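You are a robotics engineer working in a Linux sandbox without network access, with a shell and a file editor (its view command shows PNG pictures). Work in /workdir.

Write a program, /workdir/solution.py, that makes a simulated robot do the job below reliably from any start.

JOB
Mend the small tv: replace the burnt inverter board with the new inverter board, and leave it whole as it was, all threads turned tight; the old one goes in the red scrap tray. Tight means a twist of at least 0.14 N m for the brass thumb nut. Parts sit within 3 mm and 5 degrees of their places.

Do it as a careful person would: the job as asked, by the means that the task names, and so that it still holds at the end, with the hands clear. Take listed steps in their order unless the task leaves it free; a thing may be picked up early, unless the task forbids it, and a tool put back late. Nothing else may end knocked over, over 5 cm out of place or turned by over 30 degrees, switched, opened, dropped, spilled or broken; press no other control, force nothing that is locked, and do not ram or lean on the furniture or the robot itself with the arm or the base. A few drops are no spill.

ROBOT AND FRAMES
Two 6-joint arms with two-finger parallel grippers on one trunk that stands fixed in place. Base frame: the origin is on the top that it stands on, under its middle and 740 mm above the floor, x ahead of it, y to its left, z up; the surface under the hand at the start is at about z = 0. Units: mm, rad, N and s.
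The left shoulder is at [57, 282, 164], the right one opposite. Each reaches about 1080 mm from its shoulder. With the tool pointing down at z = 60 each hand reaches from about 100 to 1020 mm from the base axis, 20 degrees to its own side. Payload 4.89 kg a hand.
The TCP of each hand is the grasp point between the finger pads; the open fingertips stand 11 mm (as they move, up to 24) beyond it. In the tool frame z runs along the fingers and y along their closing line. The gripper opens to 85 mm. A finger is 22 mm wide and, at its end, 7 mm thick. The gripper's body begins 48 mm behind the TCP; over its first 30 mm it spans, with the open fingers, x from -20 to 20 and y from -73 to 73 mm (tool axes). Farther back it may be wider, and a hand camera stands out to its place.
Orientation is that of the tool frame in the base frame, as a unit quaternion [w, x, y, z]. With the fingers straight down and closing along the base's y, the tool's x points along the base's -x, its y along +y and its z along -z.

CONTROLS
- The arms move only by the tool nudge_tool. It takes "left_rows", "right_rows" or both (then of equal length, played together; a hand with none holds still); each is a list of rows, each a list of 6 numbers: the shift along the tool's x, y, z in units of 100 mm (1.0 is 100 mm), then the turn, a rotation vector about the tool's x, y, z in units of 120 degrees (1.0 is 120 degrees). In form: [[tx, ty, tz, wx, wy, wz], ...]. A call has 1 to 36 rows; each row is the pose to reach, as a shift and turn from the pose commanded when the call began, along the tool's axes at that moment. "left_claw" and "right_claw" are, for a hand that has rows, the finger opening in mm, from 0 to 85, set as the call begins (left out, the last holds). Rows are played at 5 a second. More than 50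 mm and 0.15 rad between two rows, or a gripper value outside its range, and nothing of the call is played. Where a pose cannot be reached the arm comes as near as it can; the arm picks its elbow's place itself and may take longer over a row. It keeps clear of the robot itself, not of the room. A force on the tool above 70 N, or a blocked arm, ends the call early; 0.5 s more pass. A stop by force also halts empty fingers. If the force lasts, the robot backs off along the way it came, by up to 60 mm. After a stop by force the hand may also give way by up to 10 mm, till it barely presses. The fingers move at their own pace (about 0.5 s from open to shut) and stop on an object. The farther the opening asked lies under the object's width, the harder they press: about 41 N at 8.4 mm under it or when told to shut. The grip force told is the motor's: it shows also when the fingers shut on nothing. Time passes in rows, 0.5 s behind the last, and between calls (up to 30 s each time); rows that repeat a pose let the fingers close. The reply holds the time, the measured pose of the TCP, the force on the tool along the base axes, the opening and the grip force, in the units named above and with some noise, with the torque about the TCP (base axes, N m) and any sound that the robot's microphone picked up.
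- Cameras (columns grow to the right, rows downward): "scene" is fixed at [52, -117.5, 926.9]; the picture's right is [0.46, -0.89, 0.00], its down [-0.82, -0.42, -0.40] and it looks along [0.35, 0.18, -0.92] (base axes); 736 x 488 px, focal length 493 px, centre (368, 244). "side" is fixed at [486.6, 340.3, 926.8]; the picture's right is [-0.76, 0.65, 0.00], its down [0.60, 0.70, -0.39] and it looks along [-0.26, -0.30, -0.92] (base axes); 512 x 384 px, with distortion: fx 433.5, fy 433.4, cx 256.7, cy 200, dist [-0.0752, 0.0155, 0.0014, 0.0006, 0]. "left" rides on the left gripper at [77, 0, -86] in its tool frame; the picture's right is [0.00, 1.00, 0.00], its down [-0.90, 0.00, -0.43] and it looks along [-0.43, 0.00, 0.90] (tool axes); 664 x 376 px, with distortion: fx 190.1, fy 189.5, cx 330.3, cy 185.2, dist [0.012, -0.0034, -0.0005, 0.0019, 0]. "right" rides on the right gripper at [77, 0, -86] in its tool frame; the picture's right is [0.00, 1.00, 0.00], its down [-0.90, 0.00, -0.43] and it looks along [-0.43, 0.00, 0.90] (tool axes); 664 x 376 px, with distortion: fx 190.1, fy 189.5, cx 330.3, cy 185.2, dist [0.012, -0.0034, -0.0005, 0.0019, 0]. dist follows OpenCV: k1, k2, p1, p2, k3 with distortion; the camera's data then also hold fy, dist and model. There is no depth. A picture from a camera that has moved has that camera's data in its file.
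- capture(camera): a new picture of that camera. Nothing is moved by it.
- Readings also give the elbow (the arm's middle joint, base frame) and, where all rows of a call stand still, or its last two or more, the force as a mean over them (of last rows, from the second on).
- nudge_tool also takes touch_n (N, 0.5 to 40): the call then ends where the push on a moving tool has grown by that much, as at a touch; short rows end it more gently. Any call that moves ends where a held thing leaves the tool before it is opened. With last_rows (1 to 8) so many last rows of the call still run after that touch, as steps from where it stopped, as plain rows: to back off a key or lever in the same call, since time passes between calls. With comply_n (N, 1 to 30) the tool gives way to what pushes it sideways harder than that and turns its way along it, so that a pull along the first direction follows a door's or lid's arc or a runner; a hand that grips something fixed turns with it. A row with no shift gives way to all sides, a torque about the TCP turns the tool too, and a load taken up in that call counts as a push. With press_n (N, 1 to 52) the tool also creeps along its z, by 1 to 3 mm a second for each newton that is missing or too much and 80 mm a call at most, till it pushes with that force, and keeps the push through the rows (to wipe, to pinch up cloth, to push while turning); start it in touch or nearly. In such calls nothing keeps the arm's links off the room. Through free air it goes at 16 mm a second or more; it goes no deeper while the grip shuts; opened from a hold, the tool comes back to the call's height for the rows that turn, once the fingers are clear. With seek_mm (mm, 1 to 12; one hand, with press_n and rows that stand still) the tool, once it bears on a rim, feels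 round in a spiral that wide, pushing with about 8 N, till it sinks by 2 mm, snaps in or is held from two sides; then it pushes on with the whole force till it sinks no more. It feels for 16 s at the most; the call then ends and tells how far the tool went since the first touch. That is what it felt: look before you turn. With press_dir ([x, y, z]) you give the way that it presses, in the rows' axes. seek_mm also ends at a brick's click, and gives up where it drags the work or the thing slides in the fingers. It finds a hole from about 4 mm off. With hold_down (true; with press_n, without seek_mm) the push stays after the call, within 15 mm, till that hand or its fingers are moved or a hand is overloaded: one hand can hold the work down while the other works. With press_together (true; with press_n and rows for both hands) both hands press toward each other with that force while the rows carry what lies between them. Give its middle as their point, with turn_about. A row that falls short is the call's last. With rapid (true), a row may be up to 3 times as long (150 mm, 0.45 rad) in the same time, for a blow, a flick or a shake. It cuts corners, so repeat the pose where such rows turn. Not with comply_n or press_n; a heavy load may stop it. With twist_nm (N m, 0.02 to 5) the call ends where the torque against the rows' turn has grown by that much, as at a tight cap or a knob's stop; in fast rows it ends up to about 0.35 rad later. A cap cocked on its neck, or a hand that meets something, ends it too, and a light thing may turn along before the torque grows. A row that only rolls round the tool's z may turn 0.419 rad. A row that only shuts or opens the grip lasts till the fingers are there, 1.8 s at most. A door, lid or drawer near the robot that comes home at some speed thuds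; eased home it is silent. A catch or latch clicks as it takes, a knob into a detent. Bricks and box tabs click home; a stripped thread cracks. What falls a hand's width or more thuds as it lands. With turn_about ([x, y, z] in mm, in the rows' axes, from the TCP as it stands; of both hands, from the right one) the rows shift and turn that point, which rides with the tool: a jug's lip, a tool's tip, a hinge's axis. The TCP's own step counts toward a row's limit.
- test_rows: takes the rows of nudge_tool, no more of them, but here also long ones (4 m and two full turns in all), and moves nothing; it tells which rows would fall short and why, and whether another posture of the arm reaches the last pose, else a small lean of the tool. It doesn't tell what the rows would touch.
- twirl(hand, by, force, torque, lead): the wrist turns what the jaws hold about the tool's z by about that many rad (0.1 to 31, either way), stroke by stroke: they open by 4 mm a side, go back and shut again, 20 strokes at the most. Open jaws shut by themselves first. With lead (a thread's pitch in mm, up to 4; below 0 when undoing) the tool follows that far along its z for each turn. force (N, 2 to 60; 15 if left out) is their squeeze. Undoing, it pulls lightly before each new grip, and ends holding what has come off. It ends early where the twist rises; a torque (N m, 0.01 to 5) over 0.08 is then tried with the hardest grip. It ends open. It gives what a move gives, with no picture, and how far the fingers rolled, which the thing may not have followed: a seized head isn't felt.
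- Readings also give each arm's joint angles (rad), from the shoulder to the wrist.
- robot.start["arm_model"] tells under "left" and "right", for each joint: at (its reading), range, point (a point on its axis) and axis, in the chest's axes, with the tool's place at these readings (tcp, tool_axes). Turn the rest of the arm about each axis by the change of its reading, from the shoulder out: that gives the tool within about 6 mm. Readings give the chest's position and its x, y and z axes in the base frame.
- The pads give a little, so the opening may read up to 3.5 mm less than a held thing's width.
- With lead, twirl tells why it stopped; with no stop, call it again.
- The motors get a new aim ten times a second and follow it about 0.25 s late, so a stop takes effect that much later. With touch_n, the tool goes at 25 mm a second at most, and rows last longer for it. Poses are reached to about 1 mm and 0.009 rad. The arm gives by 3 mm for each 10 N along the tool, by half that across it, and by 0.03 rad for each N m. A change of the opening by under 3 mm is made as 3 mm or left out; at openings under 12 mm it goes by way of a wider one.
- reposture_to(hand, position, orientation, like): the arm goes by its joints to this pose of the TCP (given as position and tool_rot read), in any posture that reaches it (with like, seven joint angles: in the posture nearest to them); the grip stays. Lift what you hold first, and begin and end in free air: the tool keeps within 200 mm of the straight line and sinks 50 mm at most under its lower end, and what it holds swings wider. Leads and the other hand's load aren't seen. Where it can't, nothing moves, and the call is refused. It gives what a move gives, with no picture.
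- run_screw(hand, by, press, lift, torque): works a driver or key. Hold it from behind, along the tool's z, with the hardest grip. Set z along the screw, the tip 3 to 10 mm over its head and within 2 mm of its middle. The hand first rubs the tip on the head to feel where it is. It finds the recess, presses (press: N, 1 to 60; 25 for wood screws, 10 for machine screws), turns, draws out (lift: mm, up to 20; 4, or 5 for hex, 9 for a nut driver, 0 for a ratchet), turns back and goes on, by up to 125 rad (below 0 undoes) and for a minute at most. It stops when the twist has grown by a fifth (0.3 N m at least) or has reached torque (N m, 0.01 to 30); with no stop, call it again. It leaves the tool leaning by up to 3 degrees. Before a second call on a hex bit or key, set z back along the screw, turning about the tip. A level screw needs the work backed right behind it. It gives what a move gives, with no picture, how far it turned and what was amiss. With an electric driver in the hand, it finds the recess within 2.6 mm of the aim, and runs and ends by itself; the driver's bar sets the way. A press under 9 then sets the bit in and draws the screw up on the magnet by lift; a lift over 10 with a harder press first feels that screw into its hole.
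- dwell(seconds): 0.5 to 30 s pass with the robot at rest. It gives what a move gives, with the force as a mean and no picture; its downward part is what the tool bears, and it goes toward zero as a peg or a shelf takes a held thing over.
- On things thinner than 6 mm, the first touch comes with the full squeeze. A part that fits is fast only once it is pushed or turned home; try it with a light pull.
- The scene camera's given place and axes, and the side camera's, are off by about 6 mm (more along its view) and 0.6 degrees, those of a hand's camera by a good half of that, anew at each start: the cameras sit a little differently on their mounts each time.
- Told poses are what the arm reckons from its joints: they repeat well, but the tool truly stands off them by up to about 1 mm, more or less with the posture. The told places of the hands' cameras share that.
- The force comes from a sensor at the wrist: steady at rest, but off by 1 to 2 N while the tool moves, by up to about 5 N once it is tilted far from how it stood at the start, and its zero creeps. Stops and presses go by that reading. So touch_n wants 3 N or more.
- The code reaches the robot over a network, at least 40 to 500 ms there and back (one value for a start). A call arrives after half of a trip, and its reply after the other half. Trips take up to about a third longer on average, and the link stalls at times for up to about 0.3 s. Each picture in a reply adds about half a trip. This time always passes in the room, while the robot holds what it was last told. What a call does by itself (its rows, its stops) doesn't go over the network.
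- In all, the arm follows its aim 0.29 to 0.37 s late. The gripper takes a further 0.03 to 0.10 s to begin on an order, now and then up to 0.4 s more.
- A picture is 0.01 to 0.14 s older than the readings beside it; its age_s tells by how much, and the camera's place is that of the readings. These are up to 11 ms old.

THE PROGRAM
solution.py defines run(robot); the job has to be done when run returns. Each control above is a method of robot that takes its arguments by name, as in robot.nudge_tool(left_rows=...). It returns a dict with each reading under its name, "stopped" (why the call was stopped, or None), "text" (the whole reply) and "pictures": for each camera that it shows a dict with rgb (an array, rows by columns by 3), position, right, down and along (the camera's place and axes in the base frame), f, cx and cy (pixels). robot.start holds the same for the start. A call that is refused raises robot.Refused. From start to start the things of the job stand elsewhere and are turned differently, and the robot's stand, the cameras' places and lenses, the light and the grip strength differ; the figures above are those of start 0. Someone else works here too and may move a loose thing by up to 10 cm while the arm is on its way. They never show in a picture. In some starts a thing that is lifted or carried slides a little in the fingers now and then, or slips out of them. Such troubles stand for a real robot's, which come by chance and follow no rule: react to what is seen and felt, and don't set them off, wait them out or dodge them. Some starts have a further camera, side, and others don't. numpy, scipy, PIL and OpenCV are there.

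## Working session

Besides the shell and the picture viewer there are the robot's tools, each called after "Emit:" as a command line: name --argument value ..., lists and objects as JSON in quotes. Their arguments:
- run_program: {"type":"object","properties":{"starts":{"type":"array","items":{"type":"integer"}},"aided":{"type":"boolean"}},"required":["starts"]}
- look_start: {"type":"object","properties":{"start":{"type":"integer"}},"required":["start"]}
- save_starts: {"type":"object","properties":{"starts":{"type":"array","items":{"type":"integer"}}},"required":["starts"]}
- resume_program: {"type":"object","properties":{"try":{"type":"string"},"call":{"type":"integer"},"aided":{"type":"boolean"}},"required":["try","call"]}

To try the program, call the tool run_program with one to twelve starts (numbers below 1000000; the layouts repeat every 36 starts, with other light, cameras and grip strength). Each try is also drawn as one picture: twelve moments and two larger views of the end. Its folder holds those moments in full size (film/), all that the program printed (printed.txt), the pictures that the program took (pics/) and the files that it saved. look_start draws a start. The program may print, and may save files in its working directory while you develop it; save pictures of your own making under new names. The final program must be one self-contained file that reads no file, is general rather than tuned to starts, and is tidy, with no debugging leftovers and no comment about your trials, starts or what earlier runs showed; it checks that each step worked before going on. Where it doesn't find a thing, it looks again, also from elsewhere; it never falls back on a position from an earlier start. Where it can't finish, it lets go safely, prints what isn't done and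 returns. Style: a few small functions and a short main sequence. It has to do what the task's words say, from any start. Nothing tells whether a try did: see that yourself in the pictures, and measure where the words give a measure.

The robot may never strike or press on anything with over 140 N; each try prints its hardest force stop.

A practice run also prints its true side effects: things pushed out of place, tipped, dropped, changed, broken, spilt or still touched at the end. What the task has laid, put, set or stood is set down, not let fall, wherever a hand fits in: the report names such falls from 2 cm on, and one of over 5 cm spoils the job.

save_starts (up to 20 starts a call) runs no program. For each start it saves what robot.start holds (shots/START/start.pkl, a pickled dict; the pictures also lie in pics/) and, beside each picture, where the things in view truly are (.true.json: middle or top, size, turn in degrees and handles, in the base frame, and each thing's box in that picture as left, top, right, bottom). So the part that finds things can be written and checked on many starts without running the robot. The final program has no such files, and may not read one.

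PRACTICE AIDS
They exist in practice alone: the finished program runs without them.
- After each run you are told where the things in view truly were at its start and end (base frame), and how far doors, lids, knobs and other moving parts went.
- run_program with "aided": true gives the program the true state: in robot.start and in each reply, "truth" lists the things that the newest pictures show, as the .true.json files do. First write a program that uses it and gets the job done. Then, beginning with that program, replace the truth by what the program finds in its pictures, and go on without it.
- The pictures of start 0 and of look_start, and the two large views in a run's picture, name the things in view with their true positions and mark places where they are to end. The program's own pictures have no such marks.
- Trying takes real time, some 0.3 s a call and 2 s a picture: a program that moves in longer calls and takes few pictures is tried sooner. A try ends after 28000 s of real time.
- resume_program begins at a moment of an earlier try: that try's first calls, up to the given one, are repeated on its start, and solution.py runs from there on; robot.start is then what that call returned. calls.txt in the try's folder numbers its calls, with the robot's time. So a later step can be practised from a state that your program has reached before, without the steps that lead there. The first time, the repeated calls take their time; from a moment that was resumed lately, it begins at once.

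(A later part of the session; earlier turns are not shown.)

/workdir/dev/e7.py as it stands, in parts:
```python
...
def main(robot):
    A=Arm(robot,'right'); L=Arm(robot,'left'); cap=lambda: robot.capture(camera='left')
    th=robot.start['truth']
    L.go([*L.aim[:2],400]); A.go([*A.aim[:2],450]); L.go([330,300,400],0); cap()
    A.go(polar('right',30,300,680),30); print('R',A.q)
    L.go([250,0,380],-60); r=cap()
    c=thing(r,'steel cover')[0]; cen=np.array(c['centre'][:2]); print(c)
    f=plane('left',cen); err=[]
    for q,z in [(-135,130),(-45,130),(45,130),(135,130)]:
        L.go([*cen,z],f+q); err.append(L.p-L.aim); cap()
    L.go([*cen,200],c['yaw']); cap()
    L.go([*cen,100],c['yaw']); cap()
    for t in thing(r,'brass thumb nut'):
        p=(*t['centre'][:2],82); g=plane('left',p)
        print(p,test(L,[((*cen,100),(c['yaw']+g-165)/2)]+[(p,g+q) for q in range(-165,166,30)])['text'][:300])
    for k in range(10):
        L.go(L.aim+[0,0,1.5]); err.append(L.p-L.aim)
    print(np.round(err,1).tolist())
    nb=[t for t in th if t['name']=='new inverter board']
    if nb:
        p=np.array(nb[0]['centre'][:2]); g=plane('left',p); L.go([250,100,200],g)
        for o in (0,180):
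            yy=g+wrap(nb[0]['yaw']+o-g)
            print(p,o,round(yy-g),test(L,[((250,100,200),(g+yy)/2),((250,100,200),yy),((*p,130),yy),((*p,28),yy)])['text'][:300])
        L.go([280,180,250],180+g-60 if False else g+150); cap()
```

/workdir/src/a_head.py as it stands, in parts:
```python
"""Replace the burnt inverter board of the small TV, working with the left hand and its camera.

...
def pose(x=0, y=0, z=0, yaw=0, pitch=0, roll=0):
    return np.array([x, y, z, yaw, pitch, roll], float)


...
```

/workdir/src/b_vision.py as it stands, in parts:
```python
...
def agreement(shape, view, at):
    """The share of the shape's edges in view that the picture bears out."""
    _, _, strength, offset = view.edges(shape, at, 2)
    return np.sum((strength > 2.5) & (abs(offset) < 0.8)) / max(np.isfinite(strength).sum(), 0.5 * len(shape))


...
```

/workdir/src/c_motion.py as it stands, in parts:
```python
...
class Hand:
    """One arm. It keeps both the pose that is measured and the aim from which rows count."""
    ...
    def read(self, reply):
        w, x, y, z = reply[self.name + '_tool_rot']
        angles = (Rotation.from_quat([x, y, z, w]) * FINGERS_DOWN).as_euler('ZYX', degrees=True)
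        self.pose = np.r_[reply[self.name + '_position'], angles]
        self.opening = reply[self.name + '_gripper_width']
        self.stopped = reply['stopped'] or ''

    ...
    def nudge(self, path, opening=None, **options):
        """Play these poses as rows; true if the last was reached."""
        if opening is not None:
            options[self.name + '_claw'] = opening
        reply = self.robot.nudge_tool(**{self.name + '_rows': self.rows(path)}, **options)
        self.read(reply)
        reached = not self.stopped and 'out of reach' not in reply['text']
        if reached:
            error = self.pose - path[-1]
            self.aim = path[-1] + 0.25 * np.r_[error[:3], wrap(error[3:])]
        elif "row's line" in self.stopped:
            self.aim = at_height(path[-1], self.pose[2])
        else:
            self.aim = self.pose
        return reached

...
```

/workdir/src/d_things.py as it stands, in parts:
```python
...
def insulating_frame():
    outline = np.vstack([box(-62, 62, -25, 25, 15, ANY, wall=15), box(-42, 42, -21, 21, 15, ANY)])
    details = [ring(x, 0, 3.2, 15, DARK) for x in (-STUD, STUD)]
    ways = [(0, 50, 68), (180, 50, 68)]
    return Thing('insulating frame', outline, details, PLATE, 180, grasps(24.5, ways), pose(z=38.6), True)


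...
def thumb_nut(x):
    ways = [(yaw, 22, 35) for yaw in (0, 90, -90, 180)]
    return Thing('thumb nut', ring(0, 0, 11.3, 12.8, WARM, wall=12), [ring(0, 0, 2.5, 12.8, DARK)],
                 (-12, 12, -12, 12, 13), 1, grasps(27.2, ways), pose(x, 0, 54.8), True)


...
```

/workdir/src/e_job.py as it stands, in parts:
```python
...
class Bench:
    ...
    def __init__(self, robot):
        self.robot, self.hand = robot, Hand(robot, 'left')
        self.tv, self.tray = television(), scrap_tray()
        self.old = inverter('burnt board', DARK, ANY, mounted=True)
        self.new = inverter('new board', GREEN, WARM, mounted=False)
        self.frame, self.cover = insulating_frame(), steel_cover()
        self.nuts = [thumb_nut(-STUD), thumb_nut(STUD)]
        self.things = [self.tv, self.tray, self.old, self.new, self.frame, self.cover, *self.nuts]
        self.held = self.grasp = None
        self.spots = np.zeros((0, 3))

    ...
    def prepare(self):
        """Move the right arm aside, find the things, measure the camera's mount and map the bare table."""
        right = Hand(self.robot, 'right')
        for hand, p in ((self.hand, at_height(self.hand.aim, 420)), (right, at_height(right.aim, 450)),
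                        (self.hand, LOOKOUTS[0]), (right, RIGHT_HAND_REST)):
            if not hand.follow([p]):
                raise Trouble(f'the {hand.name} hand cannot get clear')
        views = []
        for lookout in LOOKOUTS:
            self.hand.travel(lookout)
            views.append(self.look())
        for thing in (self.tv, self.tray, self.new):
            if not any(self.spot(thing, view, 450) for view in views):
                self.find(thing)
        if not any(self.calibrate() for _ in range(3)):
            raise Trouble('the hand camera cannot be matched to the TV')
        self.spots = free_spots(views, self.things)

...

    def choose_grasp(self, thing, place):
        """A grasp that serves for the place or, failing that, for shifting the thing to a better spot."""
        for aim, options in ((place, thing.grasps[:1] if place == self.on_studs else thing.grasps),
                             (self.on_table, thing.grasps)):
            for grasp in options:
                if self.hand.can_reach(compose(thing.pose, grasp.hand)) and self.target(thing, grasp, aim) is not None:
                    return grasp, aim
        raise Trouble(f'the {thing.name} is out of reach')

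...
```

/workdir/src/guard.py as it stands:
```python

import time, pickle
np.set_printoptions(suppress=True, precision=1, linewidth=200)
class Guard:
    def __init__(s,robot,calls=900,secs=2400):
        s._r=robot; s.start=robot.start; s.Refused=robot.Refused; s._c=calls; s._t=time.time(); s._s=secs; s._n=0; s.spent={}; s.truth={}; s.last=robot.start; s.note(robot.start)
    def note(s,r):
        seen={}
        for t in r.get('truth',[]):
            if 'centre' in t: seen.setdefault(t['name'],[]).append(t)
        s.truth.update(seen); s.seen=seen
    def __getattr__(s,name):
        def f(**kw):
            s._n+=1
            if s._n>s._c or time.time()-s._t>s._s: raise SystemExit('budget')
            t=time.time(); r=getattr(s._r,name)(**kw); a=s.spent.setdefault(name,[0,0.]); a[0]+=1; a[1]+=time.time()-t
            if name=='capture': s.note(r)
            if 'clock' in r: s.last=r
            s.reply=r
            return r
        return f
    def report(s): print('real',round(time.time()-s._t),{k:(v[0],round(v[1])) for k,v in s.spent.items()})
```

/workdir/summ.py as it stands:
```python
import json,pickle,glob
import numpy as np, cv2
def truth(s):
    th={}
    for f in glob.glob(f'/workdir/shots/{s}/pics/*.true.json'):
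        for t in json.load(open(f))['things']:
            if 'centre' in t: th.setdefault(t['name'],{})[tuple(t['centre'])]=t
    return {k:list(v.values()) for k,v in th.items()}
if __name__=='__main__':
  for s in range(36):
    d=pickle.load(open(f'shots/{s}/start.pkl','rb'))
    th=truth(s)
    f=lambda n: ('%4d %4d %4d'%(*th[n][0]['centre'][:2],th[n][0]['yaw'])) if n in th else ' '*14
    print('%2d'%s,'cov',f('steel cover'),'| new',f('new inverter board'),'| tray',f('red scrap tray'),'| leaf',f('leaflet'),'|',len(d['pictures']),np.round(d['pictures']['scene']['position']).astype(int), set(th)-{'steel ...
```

```bash
cd /workdir; cat src/x1.py src/t5.py; python3 summ.py | head -50; ls runs | tail -30; cat dev/mont.py
```

```text
LOG=open('log.txt','w')
def log(*a): print(*a,file=LOG,flush=True)
class View:
    def __init__(s,*a): pass
def tp(g,name):
    t=g.truth[name][0]; return pose(*t['centre'][:2],0,t['yaw'])
def snap(g,L,tag):
    L.look(); log('PIC',g._n,tag,L.opening,L.pose.tolist(),{k:[(t['centre'],t['yaw'],t['tilt']) for t in v] for k,v in g.seen.items() if 'inverter' in k or 'cover' in k or 'tray' in k})
def grasp(q,t,h=27.5):
    a=np.radians(t); low=23.5*np.cos(a)+11*np.sin(a)
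    return compose(pose(yaw=q),pose(16*np.sin(a),0,h-23.5+low,0,t))
def main(g):
    L,R=Hand(g,'left'),Hand(g,'right')
    L.follow([at_height(L.aim,400)]); R.follow([at_height(R.aim,450)])
    L.follow([pose(330,300,400)]); R.follow([pose(255,-158,680,30)])
    for v in (pose(330,300,400,0),pose(250,0,380,-60),pose(130,120,380,-170),pose(330,300,400,140)):
        L.travel(v); snap(g,L,'survey')
    if 'new inverter board' not in g.truth: g.capture(camera='scene')
    tv=tp(g,'steel cover'); b=tp(g,'new inverter board'); tray=tp(g,'red scrap tray')
    for k in (-135,-45,45,135):
        L.travel(pose(*tv[:2],130,neutral_yaw(tv)+k)); snap(g,L,'calib')
    for z in (200,104):
        L.travel(at_height(tv,z)); snap(g,L,'calib')
    def ok(p):
        up=at_height(p,104)
        return abs(wrist(p))<WRIST_RANGE and L.can_follow([*route(L.aim,up),p])
    log('tray',tray,[(dx,dy,o) for dx,dy in ((0,0),(0,24),(0,-24)) for o in (0,180) if ok(compose(tray,pose(dx,dy,31,o)))])
    for t,q in itertools.product((0,15,30,45),(0,180,90,-90)):
        p=compose(b,grasp(q,t))
        if ok(p): break
    else: print('NO GRASP'); return
    print('board',b,'grasp',q,t)
    L.travel(at_height(p,104),opening=38); snap(g,L,'hover')
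    b=tp(g,'new inverter board'); p=compose(b,grasp(q,t))
    L.follow([at_height(p,104),at_height(p,50)]); snap(g,L,'low'); L.follow([p],step=5,touch_n=6); log(L.pose-p,L.stopped)
    L.set_opening(10); log(L.opening); snap(g,L,'grip')
    L.follow([at_height(p,104)],step=20); snap(g,L,'lifted'); print(L.opening,L.stopped,g.seen.get('new inverter board'))
    if (q,t)==(0,0):
        L.travel(at_height(tv,112)); snap(g,L,'over'); L.travel(at_height(p,104))
    L.follow([p+pose(z=15)]); L.follow([p-pose(z=4)],step=3,touch_n=5); log(L.pose-p,L.stopped); L.set_opening(38); L.follow([at_height(p,104)]); snap(g,L,'after')
def run(robot):
    g=Guard(robot,300,500)
    try: main(g)
    except (SystemExit,Trouble) as e: print('EXIT',e,g.reply['text'][-900:])
    g.report()
exec(open('lab.py').read()); exec(open('e_job.py').read())
M=pickle.load(open('m2.pkl','rb'))
class R:
    start=pickle.load(open('/workdir/shots/0/start.pkl','rb'))
ims=[]
for s in M:
    b=Bench(R); P=pics(f'016_start{s}'); views=[View(load(p[4]),b.hand.mount,85) for p in P[:4]]; t=time.time()
    for th in (b.tv,b.tray,b.new): print(s,th.name,[b.spot(th,v,450) for v in views],th.pose)
    b.hand.mount[:]=M[s][1]; b.spots=free_spots(views,b.things); print(time.time()-t)
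    xs,ys=np.arange(-200.,800,2),np.arange(-600.,800,2)
    im=np.uint8(np.clip(views[1].from_above(xs,ys,0)[0],0,255))[:,:,::-1].copy(); f=lambda p: (int((p[0]+200)/2),int((p[1]+600)/2))
    for p in b.spots: cv2.circle(im,f(p),1,(255,0,0),-1)
    for th in (*b.nuts,b.cover,b.frame,b.new):
        o=b.on_table(th); print(th.name,len(o),o[:1])
        if o: th.pose=o[0]; th.mounted=False; cv2.polylines(im,[np.int32([f(p) for p in th.corners()[[0,2,6,4]]])],True,(0,0,255),2)
    ims.append(im[::-1])
mont(ims,cols=4,scale=.9)
 0 cov  270  -47  -98 | new  108  137   31 | tray  386  283   88 | leaf  608   73  -97 | 4 [  52 -118  927] set()
 1 cov  200 -219  -87 | new  225  151   98 | tray  400  263  -80 | leaf  576 -150  -76 | 4 [393 656 772] set()
 2 cov  250 -179  -34 | new  138  198  117 | tray  402  168  -88 | leaf  624   -6  -90 | 4 [257 656 644] set()
 3 cov  190 -138  -90 | new  323  279  158 | tray  498  232  -98 | leaf  557 -107  -94 | 4 [  21  -99 1083] set()
 4 cov  142    3  -95 | new  -46  160   73 | tray  277  360  -98 | leaf  469  131  -88 | 4 [ -17 -647  488] set()
 5 cov  150 -105  -80 | new  -83  266  -21 | tray  227  224  -66 | leaf  468   65  -90 | 4 [-442  708 1055] set()
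 6 cov  199 -178  -66 | new  154  212  -43 | tray  384  269  -90 | leaf  589  -81 -101 | 4 [102 725 643] set()
 7 cov  245  -79 -124 | new  192  216   96 | tray  355  275  120 | leaf  588  -27  -90 | 4 [ 222  983 1008] set()
 8 cov  156 -137  -95 | new  110   88    0 | tray  350  248 -115 | leaf  522 -119 -104 | 4 [ 540 -840 1216] set()
 9 cov  165 -135  -76 | new   44  247 -112 | tray                | leaf  478  -14  -93 | 4 [367 678 723] set()
10 cov  179 -116  -73 | new  240  173  107 | tray  405  236 -111 | leaf  546 -191  -98 | 4 [589 738 684] set()
11 cov  236 -241  -21 | new  127  170   34 | tray  366  186  -36 | leaf  619  -83  -90 | 4 [-90 293 920] set()
12 cov  239 -145 -107 | new   79  131   45 | tray  343  169 -112 | leaf  580  -30  -90 | 4 [504 884 902] set()
13 cov  217 -107 -116 | new  145  147 -177 | tray  350  236  -60 | leaf  605  -69  -95 | 4 [ 37 739 656] set()
14 cov  218 -187  -71 | new  133  105  154 | tray  418  238  -63 | leaf  546 -161  -87 | 4 [ 394 -665  990] set()
15 cov  240 -120 -137 | new  152  229  -17 | tray  363  243  -73 | leaf  613   57  -91 | 4 [ 86 708 631] set()
16 cov  229 -160  -92 | new  157  120  138 | tray  408  188 -114 | leaf  551 -177  -85 | 4 [302 730 680] set()
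17 cov  164 -142  -96 | new    0  178  -82 | tray  251  168   13 | leaf  474  106  -91 | 4 [-105    9  831] set()
18 cov  154 -147 -100 | new   42  199 -169 | tray  257  249 -101 | leaf  488   25  -99 | 4 [-355 -541  917] set()
19 cov  240 -135 -127 | new  129  153  -51 | tray  434  232  -91 | leaf  623 -118  -89 | 4 [ 522 -638  926] set()
20 cov  270  -25  -29 | new  187  432   52 | tray  416  415  -97 | leaf  623  101  -87 | 4 [ 328 -373  938] set()
21 cov  229 -152  -44 | new  144  291    6 | tray  424  225  -89 | leaf  604   16  -90 | 4 [439 658 793] set()
22 cov  204 -167 -106 | new  116  146   95 | tray  366  147  -72 | leaf  568  -15  -90 | 4 [ 15 621 651] set()
23 cov  241   47  -98 | new  145  284  -12 | tray  322  456  -63 | leaf  577   34  -94 | 4 [-168 -144  851] set()
24 cov  190  -92  -87 | new   44   85  179 | tray  332  243  -96 | leaf  586    9  -99 | 4 [ 103 -661  703] set()
25 cov  195 -128  -90 | new  170  206 -167 | tray  392  251  -92 | leaf  578  -54  -90 | 4 [564 418 977] set()
26 cov  253  -78 -138 | new   94  189  106 | tray  364  286 -124 | leaf  605  -28  -93 | 4 [ 334 -675  672] set()
27 cov  248 -195  -60 | new  235  118  156 | tray                | leaf  611  -74  -93 | 4 [134 818 644] set()
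28 cov  251 -136 -130 | new  161  253  131 | tray  514  210 -106 | leaf  619 -136  -89 | 4 [ 602 1166 1315] set()
29 cov  219 -232  -84 | new  164   79   50 | tray  421  243  -79 | leaf  538 -108  -93 | 4 [140 721 696] set()
30 cov  237 -121  -76 | new  319  151 -168 | tray                | leaf  582   34  -80 | 4 [ 129 -755  658] set()
31 cov  238 -155  -63 | new  123  149   78 | tray  386  226  -83 | leaf  599  -56  -83 | 4 [  58   -1 1078] set()
32 cov  167 -137  -72 | new   70  245 -126 | tray                | leaf  506  -97  -90 | 4 [-103   -1  832] set()
33 cov  259 -204  -50 | new  141  191   14 | tray  371  161  120 | leaf  606  -95  -90 | 4 [446 626 734] set()
34 cov  226 -220 -105 | new  132  121   61 | tray  471  166    0 | leaf  622 -184  -88 | 4 [230 628 620] set()
35 cov  222 -171  -95 | new  184  102 -168 | tray  390  229 -118 | leaf  598 -143  -82 | 4 [-282  634 1090] set()
003_start0
004_start0
005_start0
006_start0
007_start0
008_start0
009_start1
009_start11
009_start25
009_start35
009_start4
009_start9
010_start0
011_start0
012_start0
013_start0
014_start0
015_start0
016_start20
016_start21
016_start24
016_start4
017_start20
import cv2,numpy as np,sys,glob
def mont(files,crop=None,scale=1.0,cols=3,out='/workdir/pics/z.png',label=True):
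    ims=[]
    for f in files:
        im=cv2.imread(f) if isinstance(f,str) else f
        if crop: im=im[crop[1]:crop[3],crop[0]:crop[2]]
        im=cv2.resize(im,None,fx=scale,fy=scale,interpolation=cv2.INTER_CUBIC if scale>1 else cv2.INTER_AREA)
        if label and isinstance(f,str): cv2.putText(im,f.split('/')[-1][:-4],(4,14),0,0.5,(255,255,0),1)
        ims.append(im)
    h=max(i.shape[0] for i in ims); w=max(i.shape[1] for i in ims)
    ims=[cv2.copyMakeBorder(i,0,h-i.shape[0]+2,0,w-i.shape[1]+2,0) for i in ims]
    while len(ims)%cols: ims.append(ims[0]*0)
    cv2.imwrite(out,np.vstack([np.hstack(ims[i:i+cols]) for i in range(0,len(ims),cols)]))
```

View /workdir/start0/pics/000_scene.png

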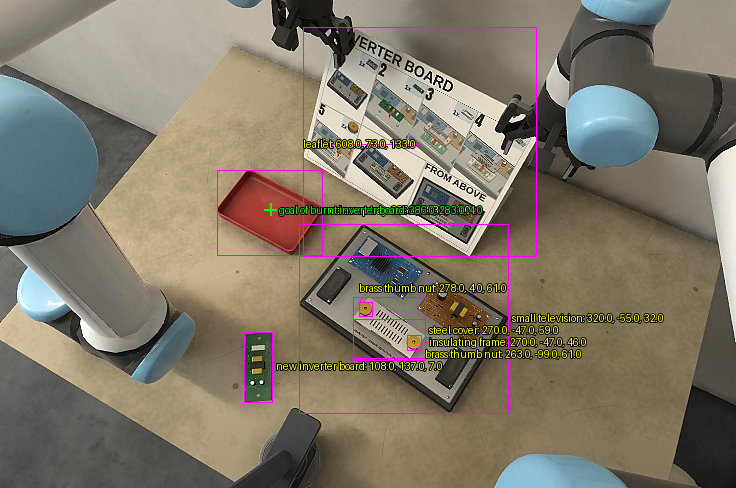

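```bash
cd /workdir/src; sed -i '/least_squares/d' a_head.py
cat > dev.py <<'EOF'
LOG=open('log.txt','w')
G=[None]; DEPTH=[0]
def log(*a): print(f"[{G[0]._n:3d} {G[0].last['clock']:6.1f}]"+'  '*DEPTH[0],*a,file=LOG,flush=True)
NAMES={'TV':'small television','scrap tray':'red scrap tray','burnt board':'burnt inverter board','new board':'new inverter board','insulating frame':'insulating frame','steel cover':'steel cover','thumb nut':'brass thumb nut'}
def show(a):
    if isinstance(a,Thing): return a.name+str(a.pose)
    if isinstance(a,Grasp): return 'G'+str(a.hand)
    if isinstance(a,View): return 'view'
    if isinstance(a,tuple): return ' '.join(map(show,a))
    return getattr(a,'__name__',None) or str(a)
def true(th):
    ts=G[0].seen.get(NAMES[th.name],[])
    if not ts or th.pose is None: return ''
    t=min(ts,key=lambda t:np.linalg.norm(np.array(t['centre'][:2])-th.pose[:2]))
    return f"true {t['centre']} {t['yaw']} tilt {t['tilt']}"
def trace(cls,name,post=None,pre=True):
    f=getattr(cls,name,None)
    if f is None: return
    @functools.wraps(f)
    def g(self,*a,**k):
        if pre: log(name,*map(show,a),k or ''); DEPTH[0]+=1
        try: r=f(self,*a,**k)
        except Exception as e:
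            log('!!',name,type(e).__name__,e); raise
        finally:
            if pre: DEPTH[0]-=1
        if post: log(name,'->',post(self,r,*a,**k))
        return r
    setattr(cls,name,g)
for n in ('prepare','bring','pick','put','recover','tighten','unscrew','find','check','fasten','release'): trace(Bench,n)
trace(Bench,'calibrate',lambda s,r:f'{r} mount {np.round(s.hand.mount,2).tolist()}')
trace(Bench,'spot',lambda s,r,th,v,*a,**k:f'{r} {show(th)} {true(th)} agree {agreement(th.shape,v,th.pose) if r else 0:.2f}',False)
trace(Bench,'look',lambda s,r:f'hand {s.hand.pose} '+(f'held {show(s.held)} {show(s.grasp)} {true(s.held)}' if s.held else ''),False)
trace(Bench,'choose_grasp',lambda s,r,*a:show(r),False)
trace(Bench,'hover',lambda s,r,*a:show(r),False)
trace(Hand,'feel',lambda s,r,z,*a,**k:f'{z:.1f} {r} at {s.pose} F {G[0].reply["left_force"]} {s.stopped[:70]}',False)
trace(Hand,'set_opening',lambda s,r,o:f'{o} {s.opening}',False)
trace(Hand,'twirl',lambda s,r,**k:f'{k} rolled {r} at {s.pose} open {s.opening} {s.stopped[:90]}',False)
_bf=best_fit
def best_fit(shape,view,starts,slack,*a,**k):
    r=_bf(shape,view,starts,slack,*a,**k)
    if r is None: log('best_fit none')
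    return r
_init=Hand.nudge
def _nudge(s,*a,**k):
    r=_init(s,*a,**k)
    if not r and "row's line" not in s.stopped or 'seek_mm' in k: log('nudge',k,s.pose,G[0].reply['text'][:500].replace('\n',' | '))
    return r
Hand.nudge=_nudge
_run=run
def run(robot):
    g=G[0]=Guard(robot,2500,3000)
    try: _run(g)
    except SystemExit as e: print('EXIT',e)
    except Exception:
        import traceback; traceback.print_exc(file=LOG); print(traceback.format_exc()[-600:])
    print('clock',g.last['clock']); g.report()
EOF
cat > mk.sh <<'EOF'
#!/bin/sh
cd /workdir/src
if [ "$1" = final ]; then cat a_head.py b_vision.py c_motion.py d_things.py e_job.py | sed -e :a -e '/^\n*$/{$d;N;ba' -e '}' > ../solution.py
else cat a_head.py b_vision.py c_motion.py d_things.py e_job.py guard.py dev.py $1 > ../solution.py; fi
python3 -c "import ast;ast.parse(open('/workdir/solution.py').read())" && wc -l ../solution.py
EOF
chmod +x mk.sh; ./mk.sh
```

```text
818 ../solution.py
```

Emit:
run_program --starts '[0,25,21]' --aided true

```text
start 0: the program ran to its end; ended at 332 s after 107 calls; force stops 0; side effects: iv nut0 is still touched; picture: runs/018_start0/film.png
truly, at the start (base frame, mm): small television middle [320.0, -55.0, 32.0], turned -98.0 degrees; new inverter board middle [108.0, 137.0, 7.0], turned 31.0 degrees; insulating frame middle [270.0, -47.0, 46.0], turned -98.0 degrees; steel cover middle [270.0, -47.0, 59.0], turned -98.0 degrees; brass thumb nut middle [278.0, 4.0, 61.0], turned -98.0 degrees; brass thumb nut middle [263.0, -99.0, 61.0], turned -98.0 degrees; red scrap tray top [386.0, 283.0, 4.0], turned 88.0 degrees; leaflet middle [608.0, 73.0, 133.0], turned -97.0 degrees; red scrap tray middle [386.0, 283.0, 13.0], turned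 88.0 degrees
truly, at the end (base frame, mm): small television middle [319.0, -54.0, 32.0], turned -98.0 degrees; new inverter board middle [108.0, 137.0, 7.0], turned 31.0 degrees; insulating frame middle [269.0, -47.0, 46.0], turned -98.0 degrees; steel cover middle [269.0, -47.0, 59.0], turned -98.0 degrees; brass thumb nut middle [575.0, 481.0, 231.0], turned -159.0 degrees; brass thumb nut middle [262.0, -98.0, 61.0], turned -98.0 degrees; red scrap tray top [386.0, 283.0, 4.0], turned 88.0 degrees; red scrap tray middle [386.0, 283.0, 13.0], turned 88.0 degrees; leaflet middle [608.0, 73.0, 133.0], turned -97.0 degrees
Stopped: the thumb nut did not come to rest at its place. Not done: taking off the thumb nut; taking off the thumb nut; taking off the steel cover; taking off the insulating frame; putting the burnt board in the tray; mounting the new board; mounting the insulating frame; mounting the steel cover; starting a thumb nut; tightening a thumb nut; starting a thumb nut; tightening a thumb nut.
clock 332.4
real 470 {'nudge_tool': (71, 189), 'capture': (21, 27), 'test_rows': (12, 3), 'twirl': (3, 247)}

start 25: the program ran to its end; ended at 812 s after 231 calls; force stops 0; side effects: none; picture: runs/018_start25/film.png
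truly, at the start (base frame, mm): small television middle [245.0, -128.0, 32.0], turned -90.0 degrees; new inverter board middle [170.0, 206.0, 7.0], turned -167.0 degrees; insulating frame middle [195.0, -128.0, 46.0], turned -90.0 degrees; steel cover middle [195.0, -128.0, 59.0], turned -90.0 degrees; brass thumb nut middle [195.0, -76.0, 61.0], turned -90.0 degrees; brass thumb nut middle [195.0, -180.0, 61.0], turned -90.0 degrees; red scrap tray top [392.0, 251.0, 4.0], turned -92.0 degrees; leaflet middle [578.0, -54.0, 133.0], turned -90.0 degrees; red scrap tray middle [392.0, 251.0, 13.0], turned -92.0 degrees
truly, at the end (base frame, mm): small television middle [244.0, -128.0, 32.0], turned -91.0 degrees; new inverter board middle [194.0, -127.0, 44.0], turned -90.0 degrees; insulating frame middle [194.0, -127.0, 46.0], turned -90.0 degrees; steel cover middle [195.0, -128.0, 59.0], turned -90.0 degrees; brass thumb nut middle [195.0, -42.0, 37.0], turned 84.0 degrees; brass thumb nut middle [270.0, 166.0, 7.0], turned -28.0 degrees; burnt inverter board middle [393.0, 251.0, 11.0], turned 88.0 degrees; red scrap tray top [392.0, 251.0, 4.0], turned -92.0 degrees; leaflet middle [578.0, -54.0, 133.0], turned -90.0 degrees
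Stopped: a thumb nut does not get tight. Not done: tightening a thumb nut; starting a thumb nut; tightening a thumb nut.
clock 812.1
real 965 {'nudge_tool': (146, 363), 'capture': (34, 39), 'test_rows': (39, 11), 'twirl': (12, 540)}

start 21: the program ran to its end; ended at 357 s after 107 calls; force stops 0; side effects: iv nut0 is still touched; picture: runs/018_start21/film.png
truly, at the start (base frame, mm): small television middle [263.0, -116.0, 32.0], turned -44.0 degrees; new inverter board middle [144.0, 291.0, 7.0], turned 6.0 degrees; insulating frame middle [229.0, -152.0, 46.0], turned -44.0 degrees; steel cover middle [229.0, -152.0, 59.0], turned -44.0 degrees; brass thumb nut middle [191.0, -116.0, 61.0], turned -44.0 degrees; brass thumb nut middle [266.0, -188.0, 61.0], turned -44.0 degrees; burnt inverter board middle [229.0, -152.0, 44.0], turned -44.0 degrees; red scrap tray top [424.0, 225.0, 4.0], turned -89.0 degrees; leaflet middle [604.0, 16.0, 133.0], turned -90.0 degrees; red scrap tray middle [424.0, 225.0, 13.0], turned -89.0 degrees
truly, at the end (base frame, mm): small television middle [263.0, -116.0, 32.0], turned -44.0 degrees; new inverter board middle [144.0, 291.0, 7.0], turned 6.0 degrees; insulating frame middle [228.0, -152.0, 46.0], turned -44.0 degrees; steel cover middle [228.0, -152.0, 59.0], turned -44.0 degrees; brass thumb nut middle [76.0, 136.0, 229.0], turned -60.0 degrees; brass thumb nut middle [266.0, -188.0, 61.0], turned -44.0 degrees; burnt inverter board middle [228.0, -152.0, 44.0], turned -44.0 degrees; red scrap tray top [424.0, 225.0, 4.0], turned -89.0 degrees; red scrap tray middle [424.0, 225.0, 13.0], turned -89.0 degrees
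Stopped: the thumb nut did not come to rest at its place. Not done: taking off the thumb nut; taking off the thumb nut; taking off the steel cover; taking off the insulating frame; putting the burnt board in the tray; mounting the new board; mounting the insulating frame; mounting the steel cover; starting a thumb nut; tightening a thumb nut; starting a thumb nut; tightening a thumb nut.
clock 357.2
real 475 {'nudge_tool': (71, 174), 'capture': (21, 35), 'test_rows': (12, 3), 'twirl': (3, 257)}
```

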